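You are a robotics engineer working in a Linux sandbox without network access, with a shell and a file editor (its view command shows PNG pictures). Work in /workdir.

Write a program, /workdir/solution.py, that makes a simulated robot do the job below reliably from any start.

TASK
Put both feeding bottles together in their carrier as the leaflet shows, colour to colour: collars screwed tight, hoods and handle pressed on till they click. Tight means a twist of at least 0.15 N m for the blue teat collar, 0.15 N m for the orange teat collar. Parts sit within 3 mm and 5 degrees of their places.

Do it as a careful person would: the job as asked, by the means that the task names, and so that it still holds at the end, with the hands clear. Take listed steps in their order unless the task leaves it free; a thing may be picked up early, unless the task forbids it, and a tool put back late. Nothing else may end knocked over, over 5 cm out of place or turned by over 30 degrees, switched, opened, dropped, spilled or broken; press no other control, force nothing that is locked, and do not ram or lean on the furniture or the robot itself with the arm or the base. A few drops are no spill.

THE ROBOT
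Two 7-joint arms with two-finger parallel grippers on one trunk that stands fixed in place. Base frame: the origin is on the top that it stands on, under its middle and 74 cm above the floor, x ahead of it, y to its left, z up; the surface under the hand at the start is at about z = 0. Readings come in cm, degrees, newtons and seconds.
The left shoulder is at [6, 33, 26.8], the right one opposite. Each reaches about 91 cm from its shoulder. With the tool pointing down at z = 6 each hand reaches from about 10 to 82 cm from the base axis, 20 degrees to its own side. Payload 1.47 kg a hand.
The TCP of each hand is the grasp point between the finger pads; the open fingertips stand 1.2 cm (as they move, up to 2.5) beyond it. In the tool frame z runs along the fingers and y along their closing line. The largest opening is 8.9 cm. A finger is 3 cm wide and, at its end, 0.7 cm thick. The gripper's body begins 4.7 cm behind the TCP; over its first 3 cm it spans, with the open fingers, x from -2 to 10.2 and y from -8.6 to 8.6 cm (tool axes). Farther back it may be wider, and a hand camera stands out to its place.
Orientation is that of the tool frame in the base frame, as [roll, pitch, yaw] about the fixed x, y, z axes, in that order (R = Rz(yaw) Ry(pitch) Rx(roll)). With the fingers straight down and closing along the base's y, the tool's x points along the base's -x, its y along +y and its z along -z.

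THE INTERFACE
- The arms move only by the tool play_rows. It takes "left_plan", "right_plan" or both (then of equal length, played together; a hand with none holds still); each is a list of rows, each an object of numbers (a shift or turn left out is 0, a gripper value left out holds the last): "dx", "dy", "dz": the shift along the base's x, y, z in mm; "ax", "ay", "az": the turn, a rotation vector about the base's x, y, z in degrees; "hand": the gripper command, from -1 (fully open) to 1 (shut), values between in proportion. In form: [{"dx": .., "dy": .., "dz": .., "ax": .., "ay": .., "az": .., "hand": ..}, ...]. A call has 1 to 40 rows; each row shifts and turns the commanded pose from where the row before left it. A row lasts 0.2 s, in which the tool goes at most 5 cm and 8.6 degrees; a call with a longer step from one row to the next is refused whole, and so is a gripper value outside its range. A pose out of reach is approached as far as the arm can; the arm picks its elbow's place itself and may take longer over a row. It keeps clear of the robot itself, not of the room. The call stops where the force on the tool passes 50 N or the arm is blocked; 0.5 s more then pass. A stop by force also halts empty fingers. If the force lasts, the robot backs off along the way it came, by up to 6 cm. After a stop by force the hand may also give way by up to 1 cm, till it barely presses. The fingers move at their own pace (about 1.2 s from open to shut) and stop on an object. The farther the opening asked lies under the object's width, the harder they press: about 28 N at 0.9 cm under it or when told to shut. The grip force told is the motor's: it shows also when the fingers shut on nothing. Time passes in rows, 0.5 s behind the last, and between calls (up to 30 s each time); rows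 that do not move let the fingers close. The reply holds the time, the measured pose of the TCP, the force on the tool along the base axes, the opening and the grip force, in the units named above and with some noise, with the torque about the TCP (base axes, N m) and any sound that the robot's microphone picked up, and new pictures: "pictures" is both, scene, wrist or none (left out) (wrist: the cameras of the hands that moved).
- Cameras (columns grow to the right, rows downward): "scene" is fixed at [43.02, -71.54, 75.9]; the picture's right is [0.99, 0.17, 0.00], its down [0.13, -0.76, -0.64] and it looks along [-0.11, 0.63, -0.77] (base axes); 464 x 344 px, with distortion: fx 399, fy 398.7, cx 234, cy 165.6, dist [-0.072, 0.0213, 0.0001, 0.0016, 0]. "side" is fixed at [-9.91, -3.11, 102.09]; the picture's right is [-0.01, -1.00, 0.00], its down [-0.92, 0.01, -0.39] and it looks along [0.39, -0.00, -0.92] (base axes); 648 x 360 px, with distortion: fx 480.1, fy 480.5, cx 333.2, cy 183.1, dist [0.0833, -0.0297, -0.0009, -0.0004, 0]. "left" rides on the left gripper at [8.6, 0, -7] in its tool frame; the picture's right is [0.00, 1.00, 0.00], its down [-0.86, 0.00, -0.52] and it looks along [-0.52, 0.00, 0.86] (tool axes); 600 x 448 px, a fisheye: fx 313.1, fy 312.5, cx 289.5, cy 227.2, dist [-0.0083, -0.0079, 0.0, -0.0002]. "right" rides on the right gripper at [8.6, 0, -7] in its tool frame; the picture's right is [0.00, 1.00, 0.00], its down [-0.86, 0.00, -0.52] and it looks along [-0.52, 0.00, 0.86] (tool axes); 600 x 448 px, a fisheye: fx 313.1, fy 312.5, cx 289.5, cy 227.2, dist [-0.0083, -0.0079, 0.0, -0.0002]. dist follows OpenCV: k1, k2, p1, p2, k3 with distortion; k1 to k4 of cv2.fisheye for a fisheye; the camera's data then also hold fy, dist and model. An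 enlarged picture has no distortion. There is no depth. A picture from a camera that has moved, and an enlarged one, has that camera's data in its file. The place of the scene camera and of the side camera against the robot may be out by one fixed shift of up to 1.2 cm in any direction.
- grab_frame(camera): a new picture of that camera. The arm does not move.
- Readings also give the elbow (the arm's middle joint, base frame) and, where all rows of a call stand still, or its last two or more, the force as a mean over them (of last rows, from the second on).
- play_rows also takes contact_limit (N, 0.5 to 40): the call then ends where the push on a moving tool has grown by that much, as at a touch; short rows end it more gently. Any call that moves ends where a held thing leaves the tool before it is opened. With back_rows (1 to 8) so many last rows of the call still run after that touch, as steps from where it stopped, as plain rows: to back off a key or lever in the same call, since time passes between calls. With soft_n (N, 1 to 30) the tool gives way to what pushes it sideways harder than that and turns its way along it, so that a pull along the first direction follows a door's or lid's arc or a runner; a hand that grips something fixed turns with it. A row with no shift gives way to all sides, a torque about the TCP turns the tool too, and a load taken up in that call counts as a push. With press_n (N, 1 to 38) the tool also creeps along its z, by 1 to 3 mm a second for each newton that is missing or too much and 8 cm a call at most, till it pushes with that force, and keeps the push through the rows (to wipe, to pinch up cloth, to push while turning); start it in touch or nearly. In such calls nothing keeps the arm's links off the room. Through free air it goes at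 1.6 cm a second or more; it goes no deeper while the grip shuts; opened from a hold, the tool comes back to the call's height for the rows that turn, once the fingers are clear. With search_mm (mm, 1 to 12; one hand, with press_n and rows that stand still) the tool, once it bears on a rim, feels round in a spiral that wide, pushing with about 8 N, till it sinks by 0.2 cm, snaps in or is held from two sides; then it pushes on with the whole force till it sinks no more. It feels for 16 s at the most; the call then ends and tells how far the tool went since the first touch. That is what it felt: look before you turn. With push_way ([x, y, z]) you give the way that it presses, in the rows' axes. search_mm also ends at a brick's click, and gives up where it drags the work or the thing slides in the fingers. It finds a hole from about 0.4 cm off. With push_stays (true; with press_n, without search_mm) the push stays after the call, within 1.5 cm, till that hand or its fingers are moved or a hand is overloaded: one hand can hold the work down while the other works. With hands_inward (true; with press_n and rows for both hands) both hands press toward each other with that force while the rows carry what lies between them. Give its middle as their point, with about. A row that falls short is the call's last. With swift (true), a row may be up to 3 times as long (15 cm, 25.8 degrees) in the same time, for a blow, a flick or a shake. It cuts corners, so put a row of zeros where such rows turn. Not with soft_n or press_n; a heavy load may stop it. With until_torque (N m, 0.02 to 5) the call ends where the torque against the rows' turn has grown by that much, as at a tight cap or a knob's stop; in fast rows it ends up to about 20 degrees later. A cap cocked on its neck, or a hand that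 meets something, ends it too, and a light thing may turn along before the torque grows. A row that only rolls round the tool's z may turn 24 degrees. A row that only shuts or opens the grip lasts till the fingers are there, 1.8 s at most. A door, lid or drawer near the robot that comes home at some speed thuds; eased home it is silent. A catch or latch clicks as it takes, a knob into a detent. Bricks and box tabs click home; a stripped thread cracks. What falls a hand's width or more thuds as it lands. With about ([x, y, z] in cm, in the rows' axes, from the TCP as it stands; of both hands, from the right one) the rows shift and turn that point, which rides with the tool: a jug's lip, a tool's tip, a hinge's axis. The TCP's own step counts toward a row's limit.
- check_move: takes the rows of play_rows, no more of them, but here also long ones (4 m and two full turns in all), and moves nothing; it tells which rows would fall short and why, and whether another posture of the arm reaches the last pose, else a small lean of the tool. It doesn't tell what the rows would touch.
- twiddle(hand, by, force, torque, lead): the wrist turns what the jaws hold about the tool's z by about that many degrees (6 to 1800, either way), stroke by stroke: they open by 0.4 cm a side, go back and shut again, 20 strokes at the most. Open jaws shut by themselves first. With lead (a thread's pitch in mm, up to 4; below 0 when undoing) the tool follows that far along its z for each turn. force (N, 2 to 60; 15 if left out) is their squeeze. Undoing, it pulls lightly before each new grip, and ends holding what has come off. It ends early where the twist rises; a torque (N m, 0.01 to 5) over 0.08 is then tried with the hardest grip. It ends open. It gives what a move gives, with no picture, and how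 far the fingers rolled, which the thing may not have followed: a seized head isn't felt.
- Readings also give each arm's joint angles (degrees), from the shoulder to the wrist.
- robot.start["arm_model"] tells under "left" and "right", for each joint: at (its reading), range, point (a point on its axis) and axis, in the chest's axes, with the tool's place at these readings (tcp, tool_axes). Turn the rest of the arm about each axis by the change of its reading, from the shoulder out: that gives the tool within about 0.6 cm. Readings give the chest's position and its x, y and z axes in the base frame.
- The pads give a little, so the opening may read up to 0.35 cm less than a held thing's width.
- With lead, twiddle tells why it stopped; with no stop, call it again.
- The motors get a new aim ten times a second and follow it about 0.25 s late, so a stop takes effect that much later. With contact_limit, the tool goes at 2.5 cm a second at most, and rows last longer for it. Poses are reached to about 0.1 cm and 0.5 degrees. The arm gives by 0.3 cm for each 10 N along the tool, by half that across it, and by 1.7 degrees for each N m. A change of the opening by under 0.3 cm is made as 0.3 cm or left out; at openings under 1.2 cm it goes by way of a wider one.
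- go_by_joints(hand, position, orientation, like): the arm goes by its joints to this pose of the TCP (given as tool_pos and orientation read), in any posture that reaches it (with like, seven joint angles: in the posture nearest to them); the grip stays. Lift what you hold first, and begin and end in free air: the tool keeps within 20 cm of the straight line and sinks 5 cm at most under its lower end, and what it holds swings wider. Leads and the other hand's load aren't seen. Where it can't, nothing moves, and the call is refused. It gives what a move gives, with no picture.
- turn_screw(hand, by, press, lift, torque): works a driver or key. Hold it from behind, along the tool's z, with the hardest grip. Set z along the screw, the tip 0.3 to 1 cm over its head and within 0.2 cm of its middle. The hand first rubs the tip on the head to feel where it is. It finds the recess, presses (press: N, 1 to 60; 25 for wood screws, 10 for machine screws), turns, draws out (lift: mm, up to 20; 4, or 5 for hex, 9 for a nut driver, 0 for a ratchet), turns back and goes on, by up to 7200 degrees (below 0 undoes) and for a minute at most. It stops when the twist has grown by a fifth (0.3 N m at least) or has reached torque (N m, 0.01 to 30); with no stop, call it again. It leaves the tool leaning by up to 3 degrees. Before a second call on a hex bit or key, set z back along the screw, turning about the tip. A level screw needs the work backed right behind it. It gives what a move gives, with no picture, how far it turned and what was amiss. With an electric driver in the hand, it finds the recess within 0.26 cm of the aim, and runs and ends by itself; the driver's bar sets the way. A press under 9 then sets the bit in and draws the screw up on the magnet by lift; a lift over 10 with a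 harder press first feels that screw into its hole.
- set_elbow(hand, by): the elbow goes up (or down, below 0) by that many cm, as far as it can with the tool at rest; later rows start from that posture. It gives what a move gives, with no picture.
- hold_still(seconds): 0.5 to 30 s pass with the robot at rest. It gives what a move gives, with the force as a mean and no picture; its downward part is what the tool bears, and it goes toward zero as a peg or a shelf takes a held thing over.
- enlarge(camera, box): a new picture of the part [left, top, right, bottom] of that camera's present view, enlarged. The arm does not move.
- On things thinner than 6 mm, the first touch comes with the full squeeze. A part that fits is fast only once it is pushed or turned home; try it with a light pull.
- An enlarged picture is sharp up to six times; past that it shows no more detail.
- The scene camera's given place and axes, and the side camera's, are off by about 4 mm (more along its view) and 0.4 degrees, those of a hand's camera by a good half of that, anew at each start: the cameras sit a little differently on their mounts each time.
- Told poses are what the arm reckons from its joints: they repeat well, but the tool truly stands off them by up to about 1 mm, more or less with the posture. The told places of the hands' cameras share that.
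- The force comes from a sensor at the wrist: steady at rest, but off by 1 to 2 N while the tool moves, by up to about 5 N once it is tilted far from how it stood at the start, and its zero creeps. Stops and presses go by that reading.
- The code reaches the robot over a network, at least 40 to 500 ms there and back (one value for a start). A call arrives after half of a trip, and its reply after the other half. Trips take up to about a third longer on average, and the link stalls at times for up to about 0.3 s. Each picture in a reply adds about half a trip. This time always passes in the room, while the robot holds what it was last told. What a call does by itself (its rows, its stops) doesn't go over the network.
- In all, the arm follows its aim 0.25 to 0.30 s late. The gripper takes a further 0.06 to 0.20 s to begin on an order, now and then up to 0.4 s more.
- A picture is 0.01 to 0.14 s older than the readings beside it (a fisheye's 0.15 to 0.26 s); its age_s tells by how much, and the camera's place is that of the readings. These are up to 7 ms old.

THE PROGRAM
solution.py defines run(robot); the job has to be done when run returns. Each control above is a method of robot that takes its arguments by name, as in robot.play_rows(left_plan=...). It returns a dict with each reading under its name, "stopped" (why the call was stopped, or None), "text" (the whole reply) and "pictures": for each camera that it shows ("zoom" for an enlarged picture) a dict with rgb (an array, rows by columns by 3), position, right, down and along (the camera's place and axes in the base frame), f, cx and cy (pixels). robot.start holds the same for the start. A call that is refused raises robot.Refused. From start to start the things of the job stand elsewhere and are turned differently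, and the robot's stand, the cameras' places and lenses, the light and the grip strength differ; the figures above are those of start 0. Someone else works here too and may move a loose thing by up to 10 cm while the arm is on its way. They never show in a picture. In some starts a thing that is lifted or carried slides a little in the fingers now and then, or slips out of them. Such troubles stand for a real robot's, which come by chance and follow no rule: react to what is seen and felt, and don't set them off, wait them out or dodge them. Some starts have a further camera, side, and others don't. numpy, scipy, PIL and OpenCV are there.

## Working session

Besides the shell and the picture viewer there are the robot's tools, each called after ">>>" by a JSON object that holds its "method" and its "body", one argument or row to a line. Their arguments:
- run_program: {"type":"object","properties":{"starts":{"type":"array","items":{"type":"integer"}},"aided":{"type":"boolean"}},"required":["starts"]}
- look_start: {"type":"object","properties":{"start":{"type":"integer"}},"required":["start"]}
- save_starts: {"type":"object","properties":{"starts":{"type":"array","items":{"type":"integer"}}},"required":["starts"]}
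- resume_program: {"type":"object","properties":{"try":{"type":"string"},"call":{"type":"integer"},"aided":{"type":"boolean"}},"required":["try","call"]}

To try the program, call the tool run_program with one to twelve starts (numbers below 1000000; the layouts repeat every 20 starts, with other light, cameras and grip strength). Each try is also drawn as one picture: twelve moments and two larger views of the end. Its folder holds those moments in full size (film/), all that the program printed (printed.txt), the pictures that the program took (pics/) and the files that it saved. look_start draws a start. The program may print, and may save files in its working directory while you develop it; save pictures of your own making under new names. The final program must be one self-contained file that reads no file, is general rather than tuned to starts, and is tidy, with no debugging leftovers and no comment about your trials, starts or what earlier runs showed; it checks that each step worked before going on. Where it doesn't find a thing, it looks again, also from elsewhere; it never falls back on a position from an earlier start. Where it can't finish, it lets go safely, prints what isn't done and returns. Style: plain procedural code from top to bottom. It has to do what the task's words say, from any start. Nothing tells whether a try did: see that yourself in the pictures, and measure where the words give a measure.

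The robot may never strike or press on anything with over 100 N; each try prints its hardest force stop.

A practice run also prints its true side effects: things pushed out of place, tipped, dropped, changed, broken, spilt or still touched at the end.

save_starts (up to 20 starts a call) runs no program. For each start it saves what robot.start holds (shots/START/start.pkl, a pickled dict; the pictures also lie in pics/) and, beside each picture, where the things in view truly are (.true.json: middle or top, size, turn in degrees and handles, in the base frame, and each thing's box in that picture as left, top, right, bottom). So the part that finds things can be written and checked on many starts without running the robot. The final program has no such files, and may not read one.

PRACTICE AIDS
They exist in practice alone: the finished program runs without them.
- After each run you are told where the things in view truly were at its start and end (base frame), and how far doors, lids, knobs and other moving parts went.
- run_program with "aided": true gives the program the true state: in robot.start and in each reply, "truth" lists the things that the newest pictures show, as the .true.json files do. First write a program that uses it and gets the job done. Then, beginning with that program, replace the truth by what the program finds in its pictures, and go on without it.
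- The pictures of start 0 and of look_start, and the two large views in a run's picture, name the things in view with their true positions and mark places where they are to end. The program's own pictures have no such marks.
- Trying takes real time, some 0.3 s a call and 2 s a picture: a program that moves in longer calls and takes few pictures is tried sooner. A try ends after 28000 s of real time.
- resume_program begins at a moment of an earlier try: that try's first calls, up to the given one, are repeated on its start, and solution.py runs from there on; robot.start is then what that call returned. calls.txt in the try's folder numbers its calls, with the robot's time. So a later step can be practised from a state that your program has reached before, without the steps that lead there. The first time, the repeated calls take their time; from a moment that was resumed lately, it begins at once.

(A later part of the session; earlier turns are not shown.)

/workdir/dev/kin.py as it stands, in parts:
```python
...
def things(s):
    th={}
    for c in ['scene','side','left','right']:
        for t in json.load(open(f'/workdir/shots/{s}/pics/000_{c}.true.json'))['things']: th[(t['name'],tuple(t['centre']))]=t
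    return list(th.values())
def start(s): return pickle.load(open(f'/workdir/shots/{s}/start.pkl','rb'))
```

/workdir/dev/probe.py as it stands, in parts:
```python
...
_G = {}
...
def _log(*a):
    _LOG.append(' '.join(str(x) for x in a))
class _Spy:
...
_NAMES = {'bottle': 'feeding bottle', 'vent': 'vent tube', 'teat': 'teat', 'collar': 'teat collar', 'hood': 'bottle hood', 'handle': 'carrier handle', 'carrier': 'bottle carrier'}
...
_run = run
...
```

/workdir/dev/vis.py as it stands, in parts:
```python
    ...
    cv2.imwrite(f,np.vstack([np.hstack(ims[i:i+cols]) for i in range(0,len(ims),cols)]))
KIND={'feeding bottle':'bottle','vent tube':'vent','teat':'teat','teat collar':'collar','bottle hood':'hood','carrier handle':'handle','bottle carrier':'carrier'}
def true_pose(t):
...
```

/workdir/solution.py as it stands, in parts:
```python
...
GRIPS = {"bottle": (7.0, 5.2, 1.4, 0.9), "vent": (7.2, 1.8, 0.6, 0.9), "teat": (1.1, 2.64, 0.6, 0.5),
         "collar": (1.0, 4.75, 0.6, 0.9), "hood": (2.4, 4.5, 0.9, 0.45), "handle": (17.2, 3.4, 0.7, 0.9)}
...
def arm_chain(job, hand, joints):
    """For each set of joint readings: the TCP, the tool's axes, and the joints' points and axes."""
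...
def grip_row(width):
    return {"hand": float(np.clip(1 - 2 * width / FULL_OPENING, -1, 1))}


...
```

```bash
cd /workdir; sed -n 36,66p runs/019_start11/log.txt | cut -c1-260; python3 - <<'E'
import pickle
R=pickle.load(open('runs/019_start11/rec.pkl','rb'))
for i in range(28,36):
    if R[i][2]['left_grasp_force']<2 and R[i-1][2]['left_grasp_force']>5: print(i,R[i][2]['text'][-700:])
E
```

```text
  #27 t70 l n2  p[40.55, 41.1, 14.81] o[0.0, -120.0] F[-0.2, -0.1, 0.1] Tz0.00 w7.60/0 J[-15, -15, 2, 147, 1, 48, -134]  
  #28 t74 l n18 {'contact_limit': 5} p[40.62, 41.15, 8.13] o[-0.1, -120.0] F[-0.2, -0.3, 0.2] Tz-0.02 w7.60/0 J[-15, -6, 2, 151, 0, 34, -133]  
  #29 t75 l n1 {'pictures': 'wrist'} p[40.62, 41.15, 8.14] o[0.0, -120.0] F[0.0, -0.2, 0.2] Tz-0.01 w7.60/0 J[-15, -6, 2, 151, 0, 34, -133]  
 = locate_part(blue bottle) -> True ERR bottle 0.00 0.04 0.00 tilt 0/0
  #30 t77 l n2  p[40.62, 41.15, 8.15] o[0.0, -120.0] F[-0.0, -0.2, 0.4] Tz-0.02 w5.20/23 J[-15, -6, 2, 151, 0, 34, -133]  
  #31 t79 l n4  p[40.57, 41.14, 10.18] o[0.0, -120.0] F[-0.1, 0.0, -0.6] Tz0.00 w5.20/23 J[-15, -9, 2, 150, 0, 39, -133]  
<< fetch(blue bottle) -> left 
>> put_in(left blue bottle)
>> aim(left blue bottle)
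 = choose_placing(left blue bottle) -> 190.00 
  #32 t83 l n15  p[33.16, 8.04, 13.33] o[-0.2, -169.9] F[0.2, 0.2, -0.1] Tz0.01 w5.20/22 J[12, -12, 30, 145, 9, 46, -134]  
  #33 t84 l n1 {'pictures': 'wrist'} p[33.17, 8.06, 13.32] o[-0.3, -170.4] F[0.0, 0.0, -0.2] Tz-0.01 w5.20/23 J[12, -12, 30, 145, 9, 46, -134]  
 = measure_grip(blue bottle) -> (0.15,0.85) ERR bottle 0.04 0.06 -0.03 tilt 0/0
 = locate_carrier() -> True ERR carrier -0.01 0.11 -0.00 tilt 0/0
  #34 t86 l n2  p[33.13, 8.08, 12.4] o[0.3, -169.9] F[-0.2, -0.1, -0.3] Tz0.00 w5.20/23 J[12, -11, 30, 146, 8, 43, -133]  
<< aim(left blue bottle) -> 190.00 
  #35 t88 l n12 {'contact_limit': 4} p[33.31, 8.01, 10.99] o[0.5, -169.8] F[-0.3, 0.3, 7.4] Tz-0.01 w4.67/17 J[11, -9, 31, 147, 6, 40, -132] STOP stopped in row 6 (left hand): the force on the tool changed by as much as was asked; the commanded pose now li 
<< put_in(left blue bottle) -> False 
  #36 t90 l n2  p[33.32, 8.02, 11.08] o[0.5, -169.8] F[-0.1, -0.1, 0.3] Tz-0.02 w8.88/0 J[12, -9, 31, 147, 6, 40, -132]  
>> relocate(blue bottle [33.11  8.06  5.57] left)
  #37 t95 l n19  p[35.08, 6.19, 30.62] o[-10.5, -42.6] F[-0.1, 0.0, -0.0] Tz0.00 w8.88/0 J[-6, -33, 38, 129, 24, 68, -20]  
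  #38 t96 l n1 {'pictures': 'wrist'} p[35.08, 6.19, 30.61] o[-10.5, -42.7] F[0.0, 0.0, -0.1] Tz0.00 w8.88/0 J[-6, -33, 38, 129, 24, 68, -20]  
>> fetch(blue bottle)
 = choose_grasp(blue bottle) -> (left,315,0) 
  #39 t99 l n7  p[32.93, 8.4, 15.6] o[0.2, -44.8] F[0.2, -0.2, -0.3] Tz0.00 w7.60/0 J[-8, -22, 49, 143, 21, 53, -19]  
  #40 t100 l n1 {'pictures': 'wrist'} p[32.94, 8.4, 15.61] o[0.1, -44.8] F[-0.1, -0.1, 0.2] Tz0.00 w7.60/0 J[-8, -22, 49, 143, 21, 53, -19]  
 = locate_part(blue bottle) -> True ERR bottle -0.16 0.42 -0.50 tilt 0/0
  #41 t102 l n2  p[33.02, 8.31, 14.46] o[0.1, -45.3] F[0.1, -0.1, 0.2] Tz-0.01 w7.60/0 J[-9, -20, 50, 144, 20, 50, -19]  
  #42 t106 l n18 {'contact_limit': 5} p[33.06, 8.35, 7.76] o[-0.2, -44.9] F[0.1, -0.1, 0.3] Tz-0.01 w7.60/0 J[-15, -7, 58, 149, 10, 34, -10]  
  #43 t107 l n1 {'pictures': 'wrist'} p[33.06, 8.35, 7.76] o[-0.2, -44.9] F[-0.1, -0.1, 0.2] Tz-0.01 w7.60/0 J[-15, -7, 58, 149, 10, 34, -10]  
 = locate_part(blue bottle) -> False ERR bottle -0.16 0.42 -0.50 tilt 0/0
```

```bash
cd /workdir; cat > dev/drop.py <<'E'


# ======== dev: forced drops
_PLAN = {}
_ARM = []
_aim0 = aim
def aim(job, hand, part):
    if not _PLAN:
        rng = _G['rng'] = np.random.default_rng(int(abs(job.start['left_tool_pos'][0] * 1000 + job.start['right_tool_pos'][1] * 77777)) + _SEED)
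        _PLAN['-'] = 0
        for t in job.things.values():
            if t.kind != 'carrier' and rng.random() < _RATE.get(t.kind, 0): _PLAN[t.name] = rng.choice(list('ABCDE'), p=[0.08, 0.17, 0.5, 0.13, 0.12])
        _log('DROP plan', _PLAN and {k: str(v) for k, v in _PLAN.items()})
    if part.name in _PLAN: _ARM[:] = [_PLAN.pop(part.name), hand, part, job, False]
    return _aim0(job, hand, part)
class _Dropper:
    def __init__(self, robot):
        self._r = robot; self.start = robot.start; self.Refused = robot.Refused
    def __getattr__(self, name):
        f = getattr(self._r, name)
        def call(**k):
            if not _ARM: return f(**k)
            stage, hand, part, job, seen = _ARM
            if (k.get('hand') or ('left' if 'left_plan' in k else 'right')) != hand: return f(**k)
            _, width, _, squeeze = GRIPS[part.kind]
            def drop(step=np.zeros(3)):
                _ARM.clear()
                row = dict(zip(('dx', 'dy', 'dz'), (10 * step).tolist()))
                self._r.play_rows(**{hand + '_plan': [dict(row, **grip_row(width + 1.3))] + [row] * 2 + [{}] * 3})
                r = self._r.play_rows(**{hand + '_plan': [grip_row(width - squeeze), {}]}, pictures='scene')
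                t = [(x['name'], x['centre'], x['tilt']) for x in r.get('truth') or [] if x['name'] in (_NAMES[part.kind], part.colour + ' ' + _NAMES[part.kind])]
                _log('DROP', stage, part.name, np.round(r[hand + '_tool_pos']), t)
                return dict(r, stopped='the held thing left the tool')
            if stage == 'A' or (stage == 'B' and name == 'go_by_joints'): return drop()
            if stage == 'C' and name == 'go_by_joints':
                a, b = np.array(job.reply[hand + '_joint angles']), np.array(k['like'])
                s = _G['rng'].uniform(0.05, 0.75)
                p, R = arm_chain(job, hand, np.array([a + (b - a) * s, a + (b - a) * (s + 0.07)]))[:2]
                f(hand=hand, position=p[0].tolist(), orientation=Rotation.from_matrix(R[0]).as_euler('xyz', degrees=True).tolist(), like=(a + (b - a) * s).tolist())
                return drop(p[1] - p[0])
            if stage == 'D' and seen and 'pictures' not in k: return drop()
            if stage == 'E' and 'contact_limit' in k: return drop()
            if 'pictures' in k: _ARM[4] = True
            return f(**k)
        return call
def run(robot):
    t0 = _tm.time()
    try:
        _run(_Dropper(_Spy(robot)))
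    finally:
        _log('real %.0f cpu %.0f' % (_tm.time() - t0, _tm.process_time()))
        if '_OFFLINE' not in globals():
            open('log.txt', 'w').write('\n'.join(_LOG) + '\n'); _pk.dump(_REC, open('rec.pkl', 'wb'))
E
cat > dev/mkdrop.sh <<'E'
#!/bin/bash
# usage: mkdrop.sh SEED "dict"
cd /workdir; (cat src/*.py dev/probe.py dev/drop.py; echo "_SEED = $1"; echo "_RATE = $2") > solution.py; python3 -c "import ast;ast.parse(open('solution.py').read())" && echo built
E
chmod +x dev/mkdrop.sh; dev/mkdrop.sh 1 "dict(bottle=0.35, vent=0.35, teat=0.45, collar=0.5, hood=0.6, handle=0.8)"; cp solution.py old/sol022.py; df -h /workdir | tail -1; du -sh runs
```

```text
built
/dev/vda        252G  4.7G   77G   6% /
3.2G	runs
```

>>> {"method": "run_program", "body": {
  "starts": [40,41,42,43,44,45,46,47,48,49,53,55],
  "aided": true
}}

```text
start 40: the program ran to its end; ended at 856 s after 379 calls; force stops 0; side effects: none; picture: runs/022_start40/film.png
truly, at the start (base frame, cm): bottle carrier middle [27.1, -0.2, 1.7], turned -7.0 degrees; blue feeding bottle middle [34.4, 38.5, 5.7], turned -66.0 degrees; vent tube middle [38.5, 31.6, 4.6], turned 114.0 degrees; teat middle [34.5, 21.0, 2.5], turned 114.0 degrees; orange feeding bottle middle [31.3, -44.6, 5.7], turned -95.0 degrees; vent tube middle [40.0, -37.3, 4.6], turned 85.0 degrees; teat middle [32.7, -28.6, 2.5], turned 85.0 degrees; blue teat collar middle [23.4, -42.9, 1.6], turned 85.0 degrees; blue bottle hood middle [21.1, 31.5, 2.7], turned 114.0 degrees; orange teat collar middle [26.7, 18.7, 1.6], turned 114.0 degrees; orange bottle hood middle [24.7, -28.9, 2.7], turned 85.0 degrees; carrier handle middle [39.2, -45.8, 9.7], turned 85.0 degrees; bottle leaflet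 middle [60.8, -11.7, 13.3], turned -89.0 degrees; green drying tray middle [31.2, 28.4, 3.0], turned -66.0 degrees; purple drying tray middle [32.0, -36.6, 3.0], turned -95.0 degrees
truly, at the end (base frame, cm): bottle carrier middle [27.0, -0.2, 1.7], turned -9.0 degrees; blue feeding bottle middle [21.4, 0.6, 5.8], turned -67.0 degrees; vent tube middle [21.4, 0.7, 8.8], turned -176.0 degrees; teat middle [21.4, 0.7, 13.4], turned 123.0 degrees; orange feeding bottle middle [32.5, -1.2, 5.8], turned 13.0 degrees; vent tube middle [32.5, -1.2, 8.8], turned 76.0 degrees; teat middle [32.5, -1.2, 13.4], turned 78.0 degrees; blue teat collar middle [21.4, 0.6, 11.1], turned -48.0 degrees; blue bottle hood middle [21.5, 0.6, 14.2], turned 117.0 degrees; orange teat collar middle [32.5, -1.2, 11.1], turned -99.0 degrees; orange bottle hood middle [32.5, -1.2, 14.1], turned 72.0 degrees; carrier handle middle [27.0, -0.2, 10.5], turned 163.0 degrees; purple drying tray middle [32.0, -36.6, 3.0], turned -95.0 degrees; green drying tray middle [31.2, 28.4, 3.0], turned -66.0 degrees

start 41: the program ran to its end; ended at 1002 s after 488 calls; force stops 0; side effects: feed handle on the floor; picture: runs/022_start41/film.png
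truly, at the start (base frame, cm): bottle carrier middle [32.2, 2.7, 1.7], turned 56.0 degrees; blue feeding bottle middle [40.6, 47.7, 5.7], turned -98.0 degrees; vent tube middle [40.6, 39.6, 4.6], turned 82.0 degrees; teat middle [31.6, 32.8, 2.5], turned 82.0 degrees; orange feeding bottle middle [34.7, -35.4, 5.7], turned -94.0 degrees; vent tube middle [43.3, -28.0, 4.6], turned 86.0 degrees; teat middle [36.0, -19.4, 2.5], turned 86.0 degrees; blue teat collar middle [26.8, -33.8, 1.6], turned 86.0 degrees; blue bottle hood middle [25.6, 48.7, 2.7], turned 82.0 degrees; orange teat collar middle [23.8, 34.8, 1.6], turned 82.0 degrees; orange bottle hood middle [27.9, -19.8, 2.7], turned 86.0 degrees; carrier handle middle [42.7, -36.5, 9.7], turned 86.0 degrees; bottle leaflet middle [62.5, 6.0, 13.3], turned -90.0 degrees; green drying tray middle [32.6, 40.7, 3.0], turned -98.0 degrees; purple drying tray middle [35.3, -27.4, 3.0], turned -94.0 degrees
truly, at the end (base frame, cm): bottle carrier middle [32.7, 2.7, 1.7], turned 54.0 degrees; blue feeding bottle middle [36.1, 7.1, 5.8], turned -24.0 degrees; vent tube middle [36.1, 7.1, 8.8], turned 66.0 degrees; teat middle [36.1, 7.1, 13.4], turned 83.0 degrees; orange feeding bottle middle [29.4, -1.8, 5.8], turned 163.0 degrees; vent tube middle [29.5, -1.8, 8.8], turned 157.0 degrees; teat middle [29.5, -1.8, 13.4], turned 47.0 degrees; blue teat collar middle [36.1, 7.1, 11.1], turned -114.0 degrees; blue bottle hood middle [36.1, 7.1, 14.1], turned 76.0 degrees; orange teat collar middle [29.4, -1.8, 11.1], turned -179.0 degrees; orange bottle hood middle [29.4, -1.8, 14.1], turned 44.0 degrees; carrier handle middle [56.7, -49.3, -72.7], turned 46.0 degrees; green drying tray middle [32.6, 40.7,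 3.0], turned -98.0 degrees; purple drying tray middle [35.3, -27.4, 3.0], turned -94.0 degrees
Stopped: the handle could not be put in its place. Not done: handle.

start 42: the program ran to its end; ended at 721 s after 348 calls; force stops 0; side effects: none; picture: runs/022_start42/film.png
truly, at the start (base frame, cm): bottle carrier middle [38.8, -2.5, 1.7], turned -22.0 degrees; blue feeding bottle middle [34.7, 41.8, 5.7], turned -63.0 degrees; vent tube middle [39.2, 35.1, 4.6], turned 117.0 degrees; teat middle [35.6, 24.4, 2.5], turned 117.0 degrees; orange feeding bottle middle [33.3, -38.4, 5.7], turned -102.0 degrees; vent tube middle [42.8, -32.1, 4.6], turned 78.0 degrees; teat middle [36.5, -22.7, 2.5], turned 78.0 degrees; blue teat collar middle [25.7, -35.8, 1.6], turned 78.0 degrees; blue bottle hood middle [21.8, 34.2, 2.7], turned 117.0 degrees; orange teat collar middle [28.0, 21.7, 1.6], turned 117.0 degrees; orange bottle hood middle [28.5, -22.1, 2.7], turned 78.0 degrees; carrier handle middle [41.0, -40.5, 9.7], turned 78.0 degrees; green drying tray middle [32.0, 31.5, 3.0], turned -63.0 degrees; bottle leaflet middle [62.5, 1.0, 13.3], turned -90.0 degrees; purple drying tray middle [34.9, -30.5, 3.0], turned -102.0 degrees
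truly, at the end (base frame, cm): bottle carrier middle [39.4, -2.9, 1.7], turned -26.0 degrees; blue feeding bottle middle [34.4, -0.4, 5.8], turned -79.0 degrees; vent tube middle [34.4, -0.4, 8.8], turned -91.0 degrees; teat middle [34.4, -0.4, 13.4], turned 26.0 degrees; orange feeding bottle middle [44.5, -5.3, 5.8], turned -107.0 degrees; vent tube middle [44.4, -5.4, 8.8], turned -39.0 degrees; teat middle [44.5, -5.3, 13.4], turned 170.0 degrees; blue teat collar middle [34.4, -0.4, 11.1], turned 172.0 degrees; blue bottle hood middle [34.1, 34.6, 2.7], turned 148.0 degrees; orange teat collar middle [44.5, -5.3, 11.1], turned -105.0 degrees; orange bottle hood middle [28.5, -22.1, 2.7], turned 78.0 degrees; carrier handle middle [41.0, -40.5, 9.7], turned 78.0 degrees; green drying tray middle [32.0, 31.5, 3.0], turned -63.0 degrees; purple drying tray middle [34.9, -30.5, 3.0], turned -102.0 degrees
Stopped: the blue hood lies where it cannot be taken. Not done: blue hood, orange hood, handle.

start 43: the program ran to its end; ended at 425 s after 196 calls; force stops 0; side effects: none; picture: runs/022_start43/film.png
truly, at the start (base frame, cm): bottle carrier middle [32.4, 13.3, 1.7], turned -4.0 degrees; blue feeding bottle middle [39.2, 55.8, 5.7], turned -78.0 degrees; vent tube middle [41.8, 48.2, 4.6], turned 102.0 degrees; teat middle [35.7, 38.7, 2.5], turned 102.0 degrees; orange feeding bottle middle [32.9, -29.0, 5.7], turned -91.0 degrees; vent tube middle [41.0, -21.1, 4.6], turned 89.0 degrees; teat middle [33.1, -13.0, 2.5], turned 89.0 degrees; blue teat collar middle [24.9, -27.8, 1.6], turned 89.0 degrees; blue bottle hood middle [24.7, 51.7, 2.7], turned 102.0 degrees; orange teat collar middle [27.6, 38.0, 1.6], turned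 102.0 degrees; orange bottle hood middle [25.1, -13.8, 2.7], turned 89.0 degrees; carrier handle middle [40.8, -29.6, 9.7], turned 89.0 degrees; bottle leaflet middle [62.4, 12.5, 13.3], turned -89.0 degrees; green drying tray middle [34.0, 46.5, 3.0], turned -78.0 degrees; purple drying tray middle [33.0, -21.0, 3.0], turned -91.0 degrees
truly, at the end (base frame, cm): bottle carrier middle [32.6, 13.4, 1.7], turned -4.0 degrees; blue feeding bottle middle [27.0, 13.8, 5.8], turned -67.0 degrees; vent tube middle [27.0, 13.9, 8.8], turned 175.0 degrees; teat middle [27.0, 13.9, 13.4], turned 129.0 degrees; orange feeding bottle middle [38.3, 13.1, 5.8], turned 154.0 degrees; vent tube middle [38.3, 13.0, 8.8], turned 14.0 degrees; teat middle [38.3, 13.0, 13.4], turned 88.0 degrees; blue teat collar middle [33.7, -14.3, 1.6], turned -135.0 degrees; blue bottle hood middle [24.7, 51.7, 2.7], turned 102.0 degrees; orange teat collar middle [27.6, 38.0, 1.6], turned 102.0 degrees; orange bottle hood middle [25.1, -13.8, 2.7], turned 89.0 degrees; carrier handle middle [40.8, -29.6, 9.7], turned 89.0 degrees; green drying tray middle [34.0, 46.5, 3.0], turned -78.0 degrees; purple drying tray middle [33.0, -21.0, 3.0], turned -91.0 degrees
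Stopped: the blue collar lies where it cannot be taken. Not done: blue collar, orange collar, blue hood, orange hood, handle.

start 44: the program ran to its end; ended at 543 s after 271 calls; force stops 0; side effects: none; picture: runs/022_start44/film.png
truly, at the start (base frame, cm): bottle carrier middle [24.5, 5.6, 1.7], turned 125.0 degrees; blue feeding bottle middle [38.1, 40.9, 5.7], turned -100.0 degrees; vent tube middle [37.8, 32.8, 4.6], turned 80.0 degrees; teat middle [28.6, 26.3, 2.5], turned 80.0 degrees; orange feeding bottle middle [29.2, -41.8, 5.7], turned -81.0 degrees; vent tube middle [35.9, -32.7, 4.6], turned 99.0 degrees; teat middle [26.8, -26.0, 2.5], turned 99.0 degrees; blue teat collar middle [21.2, -42.0, 1.6], turned 99.0 degrees; blue bottle hood middle [23.2, 42.4, 2.7], turned 80.0 degrees; orange teat collar middle [20.9, 28.6, 1.6], turned 80.0 degrees; orange bottle hood middle [19.1, -28.2, 2.7], turned 99.0 degrees; carrier handle middle [37.2, -41.1, 9.7], turned 99.0 degrees; bottle leaflet middle [57.5, 1.0, 13.3], turned -90.0 degrees; green drying tray middle [29.9, 34.2, 3.0], turned -100.0 degrees; purple drying tray middle [28.0, -33.9, 3.0], turned -81.0 degrees
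truly, at the end (base frame, cm): bottle carrier middle [24.5, 5.9, 1.7], turned 124.0 degrees; blue feeding bottle middle [21.3, 10.5, 5.8], turned -111.0 degrees; vent tube middle [21.3, 10.5, 8.8], turned 107.0 degrees; teat middle [21.3, 10.5, 13.4], turned -44.0 degrees; orange feeding bottle middle [27.5, 1.2, 5.8], turned -76.0 degrees; vent tube middle [27.5, 1.3, 8.8], turned 173.0 degrees; teat middle [27.4, 1.3, 13.4], turned 96.0 degrees; blue teat collar middle [21.3, 10.5, 11.1], turned -58.0 degrees; blue bottle hood middle [23.2, 42.4, 2.7], turned 80.0 degrees; orange teat collar middle [28.8, 17.1, 1.2], turned 28.0 degrees; orange bottle hood middle [19.1, -28.2, 2.7], turned 99.0 degrees; carrier handle middle [37.2, -41.1, 9.7], turned 99.0 degrees; green drying tray middle [29.9, 34.2, 3.0], turned -100.0 degrees; purple drying tray middle [28.0, -33.9, 3.0], turned -81.0 degrees
Stopped: the orange collar lies where it cannot be taken. Not done: orange collar, blue hood, orange hood, handle.

start 45: the program ran to its end; ended at 406 s after 199 calls; force stops 0; side effects: none; picture: runs/022_start45/film.png
truly, at the start (base frame, cm): bottle carrier middle [38.7, -7.9, 1.7], turned -29.0 degrees; blue feeding bottle middle [44.1, 36.9, 5.7], turned -99.0 degrees; vent tube middle [43.9, 28.8, 4.6], turned 81.0 degrees; teat middle [34.7, 22.1, 2.5], turned 81.0 degrees; orange feeding bottle middle [32.4, -43.9, 5.7], turned -99.0 degrees; vent tube middle [41.6, -37.3, 4.6], turned 81.0 degrees; teat middle [35.0, -28.1, 2.5], turned 81.0 degrees; blue teat collar middle [24.7, -41.6, 1.6], turned 81.0 degrees; blue bottle hood middle [29.1, 38.2, 2.7], turned 81.0 degrees; orange teat collar middle [27.0, 24.3,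 1.6], turned 81.0 degrees; orange bottle hood middle [27.0, -27.8, 2.7], turned 81.0 degrees; carrier handle middle [40.3, -45.7, 9.7], turned 81.0 degrees; bottle leaflet middle [62.5, -4.0, 13.3], turned -90.0 degrees; green drying tray middle [36.0, 30.0, 3.0], turned -99.0 degrees; purple drying tray middle [33.7, -36.0, 3.0], turned -99.0 degrees
truly, at the end (base frame, cm): bottle carrier middle [39.0, -8.0, 1.7], turned -28.0 degrees; blue feeding bottle middle [34.0, -5.2, 5.8], turned -91.0 degrees; vent tube middle [34.0, -5.2, 8.8], turned 140.0 degrees; teat middle [34.0, -5.1, 13.4], turned -22.0 degrees; orange feeding bottle middle [44.0, -10.6, 5.8], turned -10.0 degrees; vent tube middle [44.0, -10.5, 8.8], turned 81.0 degrees; teat middle [40.6, -8.3, 3.9], turned -150.0 degrees; blue teat collar middle [24.7, -41.6, 1.6], turned 81.0 degrees; blue bottle hood middle [29.1, 38.1, 2.7], turned 81.0 degrees; orange teat collar middle [27.0, 24.3, 1.6], turned 81.0 degrees; orange bottle hood middle [26.9, -27.8, 2.7], turned 81.0 degrees; carrier handle middle [40.2, -45.7, 9.7], turned 81.0 degrees; purple drying tray middle [33.7, -36.0, 3.0], turned -99.0 degrees; green drying tray middle [35.9, 30.0, 3.0], turned -99.0 degrees
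Stopped: the carrier is nowhere to be seen. Not done: orange teat, blue collar, orange collar, blue hood, orange hood, handle.

start 46: the program ran to its end; ended at 756 s after 374 calls; force stops 0; side effects: none; picture: runs/022_start46/film.png
truly, at the start (base frame, cm): bottle carrier middle [31.7, 2.6, 1.7], turned -22.0 degrees; blue feeding bottle middle [41.7, 37.2, 5.7], turned -104.0 degrees; vent tube middle [40.8, 29.2, 4.6], turned 76.0 degrees; teat middle [31.1, 23.3, 2.5], turned 76.0 degrees; orange feeding bottle middle [32.1, -33.8, 5.7], turned -88.0 degrees; vent tube middle [39.8, -25.5, 4.6], turned 92.0 degrees; teat middle [31.5, -17.8, 2.5], turned 92.0 degrees; blue teat collar middle [24.1, -33.0, 1.6], turned 92.0 degrees; blue bottle hood middle [26.8, 39.8, 2.7], turned 76.0 degrees; orange teat collar middle [23.6, 26.2, 1.6], turned 76.0 degrees; orange bottle hood middle [23.6, -19.1, 2.7], turned 92.0 degrees; carrier handle middle [40.1, -34.0, 9.7], turned 92.0 degrees; green drying tray middle [33.0, 31.1, 3.0], turned -104.0 degrees; bottle leaflet middle [61.3, 4.2, 13.3], turned -88.0 degrees; purple drying tray middle [31.8, -25.8, 3.0], turned -88.0 degrees
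truly, at the end (base frame, cm): bottle carrier middle [32.2, 2.8, 1.7], turned -27.0 degrees; blue feeding bottle middle [27.3, 5.4, 5.8], turned 49.0 degrees; vent tube middle [27.3, 5.4, 8.8], turned 136.0 degrees; teat middle [27.3, 5.4, 13.4], turned 71.0 degrees; orange feeding bottle middle [37.3, 0.3, 5.8], turned -49.0 degrees; vent tube middle [37.3, 0.4, 8.8], turned 78.0 degrees; teat middle [37.3, 0.4, 13.4], turned 74.0 degrees; blue teat collar middle [27.3, 5.4, 11.1], turned -21.0 degrees; blue bottle hood middle [28.5, 5.2, 14.2], turned 139.0 degrees; orange teat collar middle [37.3, 0.3, 11.1], turned -132.0 degrees; orange bottle hood middle [23.5, -19.3, 2.7], turned 91.0 degrees; carrier handle middle [39.9, -34.3, 9.7], turned 91.0 degrees; green drying tray middle [33.0, 31.1, 3.0], turned -104.0 degrees; purple drying tray middle [31.7, -26.1, 3.0], turned -89.0 degrees
Stopped: the blue hood is nowhere to be seen. Not done: blue hood, orange hood, handle.

start 47: the program ran to its end; ended at 846 s after 436 calls; force stops 0; side effects: none; picture: runs/022_start47/film.png
truly, at the start (base frame, cm): bottle carrier middle [27.7, 1.2, 1.7], turned 86.0 degrees; blue feeding bottle middle [38.0, 48.5, 5.7], turned -98.0 degrees; vent tube middle [37.9, 40.5, 4.6], turned 82.0 degrees; teat middle [28.8, 33.7, 2.5], turned 82.0 degrees; orange feeding bottle middle [27.8, -32.7, 5.7], turned -92.0 degrees; vent tube middle [36.1, -25.0, 4.6], turned 88.0 degrees; teat middle [28.4, -16.7, 2.5], turned 88.0 degrees; blue teat collar middle [19.8, -31.3, 1.6], turned 88.0 degrees; blue bottle hood middle [23.0, 49.7, 2.7], turned 82.0 degrees; orange teat collar middle [21.0, 35.8, 1.6], turned 82.0 degrees; orange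 bottle hood middle [20.4, -17.4, 2.7], turned 88.0 degrees; carrier handle middle [35.7, -33.5, 9.7], turned 88.0 degrees; bottle leaflet middle [56.0, 1.9, 13.3], turned -91.0 degrees; green drying tray middle [30.0, 41.6, 3.0], turned -98.0 degrees; purple drying tray middle [28.1, -24.7, 3.0], turned -92.0 degrees
truly, at the end (base frame, cm): bottle carrier middle [28.3, 0.8, 1.7], turned 82.0 degrees; blue feeding bottle middle [29.1, 6.4, 5.8], turned -171.0 degrees; vent tube middle [29.1, 6.4, 8.8], turned -171.0 degrees; teat middle [29.1, 6.4, 13.4], turned 147.0 degrees; orange feeding bottle middle [27.5, -4.7, 5.8], turned -81.0 degrees; vent tube middle [27.5, -4.6, 8.8], turned 78.0 degrees; teat middle [27.5, -4.7, 13.4], turned 81.0 degrees; blue teat collar middle [29.1, 6.4, 11.1], turned -75.0 degrees; blue bottle hood middle [29.1, 6.4, 14.1], turned -33.0 degrees; orange teat collar middle [27.5, -4.7, 11.1], turned -137.0 degrees; orange bottle hood middle [27.5, -4.7, 14.1], turned 39.0 degrees; carrier handle middle [28.3, 0.8, 10.5], turned 92.0 degrees; green drying tray middle [30.2, 41.4, 3.0], turned -97.0 degrees; purple drying tray middle [28.1, -24.7, 3.0], turned -92.0 degrees

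start 48: the program ran to its end; ended at 661 s after 354 calls; force stops 0; side effects: none; picture: runs/022_start48/film.png
truly, at the start (base frame, cm): bottle carrier middle [27.8, 9.7, 1.7], turned 95.0 degrees; blue feeding bottle middle [43.4, 45.4, 5.7], turned -102.0 degrees; vent tube middle [42.8, 37.4, 4.6], turned 78.0 degrees; teat middle [33.3, 31.2, 2.5], turned 78.0 degrees; orange feeding bottle middle [36.6, -31.0, 5.7], turned -73.0 degrees; vent tube middle [41.9, -21.0, 4.6], turned 107.0 degrees; teat middle [31.9, -15.8, 2.5], turned 107.0 degrees; blue teat collar middle [28.7, -32.5, 1.6], turned 107.0 degrees; blue bottle hood middle [28.5, 47.5, 2.7], turned 78.0 degrees; orange teat collar middle [25.7, 33.8, 1.6], turned 78.0 degrees; orange bottle hood middle [24.5, -19.1, 2.7], turned 107.0 degrees; carrier handle middle [44.4, -29.2, 9.7], turned 107.0 degrees; bottle leaflet middle [62.5, 6.0, 13.3], turned -90.0 degrees; green drying tray middle [34.9, 39.0, 3.0], turned -102.0 degrees; purple drying tray middle [34.2, -23.4, 3.0], turned -73.0 degrees
truly, at the end (base frame, cm): bottle carrier middle [28.0, 9.0, 1.7], turned 93.0 degrees; blue feeding bottle middle [22.4, 8.4, 3.8], turned 134.0 degrees; vent tube middle [16.3, 12.5, 1.3], turned 39.0 degrees; teat middle [28.4, 3.3, 13.4], turned 55.0 degrees; orange feeding bottle middle [28.4, 3.4, 5.8], turned 163.0 degrees; vent tube middle [28.3, 3.3, 8.8], turned -2.0 degrees; teat middle [33.3, -14.2, 1.5], turned -37.0 degrees; blue teat collar middle [27.6, 14.5, 3.1], turned -83.0 degrees; blue bottle hood middle [28.5, 47.5, 2.7], turned 78.0 degrees; orange teat collar middle [25.7, 33.8, 1.6], turned 78.0 degrees; orange bottle hood middle [24.5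, -19.1, 2.7], turned 107.0 degrees; carrier handle middle [44.6, -30.0, 9.7], turned 107.0 degrees; green drying tray middle [34.9, 39.0, 3.0], turned -102.0 degrees; purple drying tray middle [34.2, -23.4, 3.0], turned -73.0 degrees
Stopped: the blue collar could not be put in its place. Not done: blue collar, orange collar, blue hood, orange hood, handle.

start 49: the program ran to its end; ended at 392 s after 225 calls; force stops 0; side effects: none; picture: runs/022_start49/film.png
truly, at the start (base frame, cm): bottle carrier middle [28.9, 6.7, 1.7], turned 139.0 degrees; blue feeding bottle middle [35.1, 43.1, 5.7], turned -89.0 degrees; vent tube middle [36.2, 35.1, 4.6], turned 91.0 degrees; teat middle [28.4, 27.0, 2.5], turned 91.0 degrees; orange feeding bottle middle [28.0, -40.6, 5.7], turned -96.0 degrees; vent tube middle [36.8, -33.5, 4.6], turned 84.0 degrees; teat middle [29.7, -24.7, 2.5], turned 84.0 degrees; blue teat collar middle [20.1, -38.7, 1.6], turned 84.0 degrees; blue bottle hood middle [20.1, 41.8, 2.7], turned 91.0 degrees; orange teat collar middle [20.3, 27.8, 1.6], turned 91.0 degrees; orange bottle hood middle [21.6, -24.8, 2.7], turned 84.0 degrees; carrier handle middle [35.9, -41.9, 9.7], turned 84.0 degrees; bottle leaflet middle [55.8, 7.8, 13.3], turned -86.0 degrees; green drying tray middle [28.2, 35.0, 3.0], turned -89.0 degrees
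truly, at the end (base frame, cm): bottle carrier middle [29.0, 6.8, 1.7], turned 139.0 degrees; blue feeding bottle middle [24.7, 10.4, 5.8], turned -94.0 degrees; vent tube middle [24.7, 10.5, 8.8], turned 141.0 degrees; teat middle [24.7, 10.5, 13.4], turned -12.0 degrees; orange feeding bottle middle [33.2, 3.1, 5.8], turned 14.0 degrees; vent tube middle [33.3, 3.2, 8.8], turned 106.0 degrees; teat middle [42.0, -21.3, 3.2], turned 81.0 degrees; blue teat collar middle [20.1, -38.7, 1.6], turned 84.0 degrees; blue bottle hood middle [20.1, 41.8, 2.7], turned 91.0 degrees; orange teat collar middle [20.3, 27.8, 1.6], turned 91.0 degrees; orange bottle hood middle [21.6, -24.8, 2.7], turned 84.0 degrees; carrier handle middle [35.9, -41.9, 9.7], turned 84.0 degrees; green drying tray middle [28.2, 34.9, 3.0], turned -89.0 degrees; purple drying tray middle [28.8, -32.6, 3.0], turned -96.0 degrees
Stopped: the orange teat could not be put in its place. Not done: orange teat, blue collar, orange collar, blue hood, orange hood, handle.

start 53: the program ran to its end; ended at 795 s after 376 calls; force stops 0; side effects: none; picture: runs/022_start53/film.png
truly, at the start (base frame, cm): bottle carrier middle [23.6, 3.0, 1.7], turned -166.0 degrees; blue feeding bottle middle [35.7, 39.8, 5.7], turned -86.0 degrees; vent tube middle [37.3, 31.9, 4.6], turned 94.0 degrees; teat middle [30.0, 23.3, 2.5], turned 94.0 degrees; orange feeding bottle middle [28.8, -39.4, 5.7], turned -101.0 degrees; vent tube middle [38.2, -33.2, 4.6], turned 79.0 degrees; teat middle [32.0, -23.8, 2.5], turned 79.0 degrees; blue teat collar middle [21.2, -36.9, 1.6], turned 79.0 degrees; blue bottle hood middle [20.8, 37.7, 2.7], turned 94.0 degrees; orange teat collar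 middle [21.9, 23.7, 1.6], turned 94.0 degrees; orange bottle hood middle [23.9, -23.2, 2.7], turned 79.0 degrees; carrier handle middle [36.6, -41.5, 9.7], turned 79.0 degrees; green drying tray middle [29.3, 31.3, 3.0], turned -86.0 degrees; bottle leaflet middle [57.5, 1.0, 13.3], turned -90.0 degrees; purple drying tray middle [30.4, -31.6, 3.0], turned -101.0 degrees
truly, at the end (base frame, cm): bottle carrier middle [23.5, 3.0, 1.7], turned -167.0 degrees; blue feeding bottle middle [29.1, 4.3, 5.8], turned -54.0 degrees; vent tube middle [29.1, 4.4, 8.8], turned 82.0 degrees; teat middle [29.0, 4.3, 13.4], turned 76.0 degrees; orange feeding bottle middle [18.0, 1.9, 5.8], turned -93.0 degrees; vent tube middle [18.0, 1.9, 8.8], turned 94.0 degrees; teat middle [18.0, 1.9, 13.4], turned 22.0 degrees; blue teat collar middle [29.1, 4.3, 11.1], turned -132.0 degrees; blue bottle hood middle [29.1, 4.3, 14.1], turned 91.0 degrees; orange teat collar middle [18.0, 1.9, 11.1], turned -3.0 degrees; orange bottle hood middle [18.0, 1.9, 14.1], turned 159.0 degrees; carrier handle middle [23.5, 3.0, 10.5], turned 78.0 degrees; purple drying tray middle [30.4, -31.6, 3.0], turned -101.0 degrees; green drying tray middle [29.3, 31.3, 3.0], turned -86.0 degrees

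start 55: the program ran to its end; ended at 796 s after 334 calls; force stops 0; side effects: none; picture: runs/022_start55/film.png
truly, at the start (base frame, cm): bottle carrier middle [22.6, -7.0, 1.7], turned -22.0 degrees; blue feeding bottle middle [36.3, 25.8, 5.7], turned -101.0 degrees; vent tube middle [35.7, 17.7, 4.6], turned 79.0 degrees; teat middle [26.3, 11.4, 2.5], turned 79.0 degrees; orange feeding bottle middle [31.2, -48.9, 5.7], turned -73.0 degrees; vent tube middle [36.6, -38.9, 4.6], turned 107.0 degrees; teat middle [26.6, -33.6, 2.5], turned 107.0 degrees; blue teat collar middle [23.3, -50.2, 1.6], turned 107.0 degrees; blue bottle hood middle [21.4, 27.7, 2.7], turned 79.0 degrees; orange teat collar middle [18.7, 14.0, 1.6], turned 79.0 degrees; orange bottle hood middle [19.3, -36.8, 2.7], turned 107.0 degrees; carrier handle middle [39.0, -47.1, 9.7], turned 107.0 degrees; bottle leaflet middle [57.5, -9.0, 13.3], turned -90.0 degrees; purple drying tray middle [28.9, -41.2, 3.0], turned -73.0 degrees; green drying tray middle [27.9, 19.3, 3.0], turned -101.0 degrees
truly, at the end (base frame, cm): bottle carrier middle [23.2, -7.0, 1.7], turned -22.0 degrees; blue feeding bottle middle [18.0, -4.9, 5.8], turned 78.0 degrees; vent tube middle [18.0, -4.9, 8.8], turned 0.0 degrees; teat middle [18.0, -4.8, 13.4], turned -163.0 degrees; orange feeding bottle middle [28.4, -9.2, 5.8], turned 10.0 degrees; vent tube middle [28.4, -9.1, 8.8], turned 111.0 degrees; teat middle [28.5, -9.2, 13.4], turned 157.0 degrees; blue teat collar middle [18.0, -4.9, 11.1], turned -32.0 degrees; blue bottle hood middle [21.3, 27.8, 2.7], turned 79.0 degrees; orange teat collar middle [26.2, -3.8, 1.7], turned -101.0 degrees; orange bottle hood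 middle [19.3, -36.8, 2.7], turned 107.0 degrees; carrier handle middle [39.0, -47.1, 9.7], turned 107.0 degrees; purple drying tray middle [28.9, -41.2, 3.0], turned -73.0 degrees; green drying tray middle [27.8, 19.3, 3.0], turned -101.0 degrees
Stopped: the orange collar lies where it cannot be taken. Not done: orange collar, blue hood, orange hood, handle.
```

```bash
cd /workdir; for s in 40 41 42 43 44 45 46 47 48 49 53 55; do echo "== $s"; grep -E "^DROP [A-E]|^!! fit|^<< fit_part|LEANT|leant|REFUSED" runs/022_start$s/log.txt | awk '/^DROP/{p=1; print; next} /^<< fit_part/{if(p) print "     ok", $0; p=0; next} {print}' | sed "s/'feeding //; s/teat collar/collar/g; s/bottle hood/hood/" | cut -c1-200; done
```

```text
== 40
DROP B orange hood [ 25. -29.  24.] [('orange hood', [25.1, -42.8, 2.6], 91)]
     ok << fit_part(orange hood) -> left 
DROP D handle [27. -0. 24.] [('carrier handle', [27.0, -0.2, 10.6], 0)]
     ok << fit_part(handle) -> right 
== 41
DROP B orange bottle [ 35. -35.  32.] [('orange feeding bottle', [34.7, -35.4, 5.7], 0)]
     ok << fit_part(orange bottle) -> right 
DROP D blue vent [35.  7. 22.] [('vent tube', [35.4, 7.3, 8.8], 0), ('vent tube', [29.0, -1.8, 8.8], 0)]
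     ok << fit_part(blue vent) -> left 
DROP E blue collar [36.  7. 20.] [('blue collar', [35.5, 7.5, 11.7], 0)]
     ok << fit_part(blue collar) -> right 
DROP E orange collar [29. -2. 20.] [('orange collar', [29.2, -1.5, 11.7], 0)]
     ok << fit_part(orange collar) -> left 
DROP E blue hood [36.  7. 21.] [('blue hood', [36.0, 7.2, 14.2], 0)]
     ok << fit_part(blue hood) -> left 
DROP E orange hood [30. -2. 21.] [('orange hood', [29.4, -1.8, 14.2], 0)]
     ok << fit_part(orange hood) -> right 
DROP B handle [ 43. -36.  38.] [('carrier handle', [56.7, -49.3, -72.7], 87)]
!! fit_part(handle) Unfinished('the handle could not be put in its place')
== 42
DROP C orange vent [ 46. -24.  23.] [('vent tube', [39.2, 35.1, 4.6], 0), ('vent tube', [43.8, -28.9, 4.3], 0)]
     ok << fit_part(orange vent) -> right 
DROP C blue vent [38.  6. 23.] [('vent tube', [40.1, 11.5, 1.3], 79), ('vent tube', [44.1, -4.7, 8.8], 0)]
     ok << fit_part(blue vent) -> left 
DROP C orange teat [ 42. -14.  21.] [('teat', [33.9, -0.4, 13.4], 0), ('teat', [40.7, -14.8, 1.1], 108)]
     ok << fit_part(orange teat) -> right 
DROP C blue hood [32. 21. 25.] [('blue hood', [34.1, 34.6, 2.7], 180)]
!! fit_part(blue hood) Unfinished('the blue hood lies where it cannot be taken')
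== 43
DROP E blue bottle [27. 14. 12.] [('blue feeding bottle', [26.7, 13.8, 5.8], 0)]
     ok << fit_part(blue bottle) -> left 
DROP C orange bottle [42. -4. 39.] [('orange feeding bottle', [42.2, 5.4, 2.6], 90)]
     ok << fit_part(orange bottle) -> left 
DROP A orange vent [ 41. -21.  12.] [('vent tube', [41.8, 48.2, 4.6], 0), ('vent tube', [41.0, -21.1, 4.6], 0)]
     ok << fit_part(orange vent) -> right 
DROP E blue vent [27. 14. 21.] [('vent tube', [26.8, 13.8, 8.8], 0), ('vent tube', [38.1, 13.0, 8.8], 0)]
     ok << fit_part(blue vent) -> left 
DROP C blue collar [ 34. -15.  24.] [('blue collar', [33.7, -14.3, 1.6], 180)]
!! fit_part(blue collar) Unfinished('the blue collar lies where it cannot be taken')
== 44
DROP C orange bottle [ 35. -31.  35.] [('orange feeding bottle', [28.5, -43.0, 3.0], 90)]
     ok << fit_part(orange bottle) -> right 
DROP C orange vent [ 37. -15.  24.] [('vent tube', [37.8, 32.8, 4.6], 0), ('vent tube', [36.6, -13.8, 1.3], 79)]
     ok << fit_part(orange vent) -> right 
DROP E blue vent [22. 10. 21.] [('vent tube', [21.4, 10.2, 8.8], 0), ('vent tube', [27.7, 1.3, 8.8], 0)]
     ok << fit_part(blue vent) -> left 
DROP B blue teat [29. 26. 20.] [('teat', [28.6, 26.4, 2.5], 0), ('teat', [26.9, -26.0, 2.5], 0)]
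     ok << fit_part(blue teat) -> left 
DROP C orange collar [28. 12. 25.] [('orange collar', [28.8, 17.1, 1.2], 180)]
!! fit_part(orange collar) Unfinished('the orange collar lies where it cannot be taken')
== 45
DROP D blue vent [34. -5. 22.] [('vent tube', [34.0, -5.3, 8.8], 0), ('vent tube', [43.8, -10.5, 8.8], 0)]
     ok << fit_part(blue vent) -> left 
DROP B blue teat [35. 22. 20.] [('teat', [34.8, 22.1, 2.5], 0), ('teat', [35.0, -28.1, 2.5], 0)]
     ok << fit_part(blue teat) -> left 
DROP C orange teat [ 39. -23.  21.] [('teat', [34.0, -5.1, 13.4], 0), ('teat', [39.3, -28.6, 1.5], 108)]
  #183 go_by_joints REFUSED it found no way there; nothing moved
  #189 go_by_joints REFUSED it found no way there; nothing moved
!! fit_part(orange teat) Unfinished('the carrier is nowhere to be seen')
== 46
DROP C blue bottle [36. 13. 22.] [('blue feeding bottle', [40.3, 25.0, 5.7], 0)]
     ok << fit_part(blue bottle) -> left 
DROP C orange bottle [ 40. -12.  36.] [('orange feeding bottle', [43.2, -22.8, 3.5], 84)]
     ok << fit_part(orange bottle) -> right 
DROP B orange vent [ 40. -26.  26.] [('vent tube', [40.8, 29.3, 4.6], 0), ('vent tube', [40.8, -23.2, 1.7], 79)]
     ok << fit_part(orange vent) -> right 
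DROP D orange collar [37.  0. 21.] [('orange collar', [37.2, 0.6, 11.7], 0)]
     ok << fit_part(orange collar) -> left 
DROP E blue hood [28.  6. 21.] [('blue hood', [28.5, 5.2, 14.2], 16)]
!! fit_part(blue hood) Unfinished('the blue hood is nowhere to be seen')
== 47
DROP C blue vent [40. 30. 23.] [('vent tube', [38.8, 22.7, 1.3], 79), ('vent tube', [27.5, -4.4, 8.8], 0)]
     ok << fit_part(blue vent) -> left 
DROP B blue teat [29. 43. 20.] [('teat', [28.5, 43.4, 2.5], 0), ('teat', [28.4, -16.7, 2.5], 0)]
     ok << fit_part(blue teat) -> left 
DROP E orange teat [28. -4. 17.] [('teat', [28.1, 6.5, 13.4], 0), ('teat', [27.5, -4.5, 13.4], 0)]
     ok << fit_part(orange teat) -> right 
DROP C blue collar [ 27. -22.  27.] [('blue collar', [23.5, -26.5, 1.6], 0)]
     ok << fit_part(blue collar) -> right 
DROP D orange collar [28. -5. 21.] [('orange collar', [27.5, -4.5, 11.7], 0)]
     ok << fit_part(orange collar) -> left 
DROP B blue hood [23. 49. 25.] [('blue hood', [22.9, 37.3, 2.6], 91)]
     ok << fit_part(blue hood) -> left 
DROP E orange hood [28. -5. 21.] [('orange hood', [27.4, -4.8, 14.2], 0)]
     ok << fit_part(orange hood) -> right 
DROP E handle [28.  1. 23.] [('carrier handle', [28.2, 0.8, 10.6], 0)]
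     ok << fit_part(handle) -> right 
== 48
DROP C blue bottle [38. 24. 33.] [('blue feeding bottle', [37.6, 38.6, 3.0], 90)]
     ok << fit_part(blue bottle) -> left 
DROP E orange bottle [28.  4. 12.] [('orange feeding bottle', [28.3, 4.2, 5.8], 0)]
     ok << fit_part(orange bottle) -> right 
DROP B orange vent [ 42. -21.  23.] [('vent tube', [42.8, 37.4, 4.6], 0), ('vent tube', [41.9, -21.0, 4.6], 0)]
     ok << fit_part(orange vent) -> right 
DROP C orange teat [32. -7. 21.] [('teat', [27.3, 15.2, 13.4], 0), ('teat', [33.3, -14.2, 1.5], 108)]
  #258 go_by_joints REFUSED it found no way there; nothing moved
     ok << fit_part(orange teat) -> left 
DROP E blue collar [27. 15. 20.] [('blue collar', [27.6, 14.5, 3.1], 51)]
!! fit_part(blue collar) Unfinished('the blue collar could not be put in its place')
== 49
DROP C orange vent [39. -8. 24.] [('vent tube', [36.2, 35.1, 4.6], 0), ('vent tube', [39.9, -16.5, 3.9], 0)]
     ok << fit_part(orange vent) -> right 
DROP B blue teat [28. 27. 20.] [('teat', [28.3, 26.9, 2.5], 0), ('teat', [29.7, -24.7, 2.5], 0)]
     ok << fit_part(blue teat) -> left 
DROP C orange teat [35. -9. 21.] [('teat', [24.7, 10.5, 13.4], 0), ('teat', [42.0, -21.3, 3.2], 0)]
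!! fit_part(orange teat) Unfinished('the orange teat could not be put in its place')
== 53
DROP D blue vent [29.  5. 22.] [('vent tube', [29.0, 4.5, 8.8], 0), ('vent tube', [18.2, 1.7, 8.8], 0)]
     ok << fit_part(blue vent) -> left 
DROP C orange collar [23. 11. 24.] [('orange collar', [21.8, 11.3, 1.2], 0)]
     ok << fit_part(orange collar) -> left 
DROP D blue hood [29.  4. 22.] [('blue hood', [28.8, 4.1, 14.2], 0)]
     ok << fit_part(blue hood) -> left 
== 55
DROP C blue bottle [35. 14. 22.] [('blue feeding bottle', [36.2, 26.7, 3.0], 90)]
     ok << fit_part(blue bottle) -> left 
DROP C blue vent [32.  8. 23.] [('vent tube', [43.2, 6.3, 1.3], 79), ('vent tube', [27.9, -9.1, 8.8], 0)]
  #120 go_by_joints REFUSED it found no way there; nothing moved
  #123 go_by_joints REFUSED it found no way there; nothing moved
     ok << fit_part(blue vent) -> left 
DROP B blue teat [35.  9. 20.] [('teat', [34.7, 8.9, 2.5], 0), ('teat', [26.6, -33.6, 2.5], 0)]
     ok << fit_part(blue teat) -> left 
DROP C orange teat [ 30. -21.  20.] [('teat', [17.5, -5.1, 13.4], 0), ('teat', [29.0, -34.9, 2.5], 0)]
     ok << fit_part(orange teat) -> right 
DROP C blue collar [ 34. -30.  24.] [('blue collar', [31.2, -39.1, 1.6], 0)]
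     ok << fit_part(blue collar) -> right 
DROP C orange collar [28. -8. 24.] [('orange collar', [26.2, -3.8, 1.7], 164)]
!! fit_part(orange collar) Unfinished('the orange collar lies where it cannot be taken')
```

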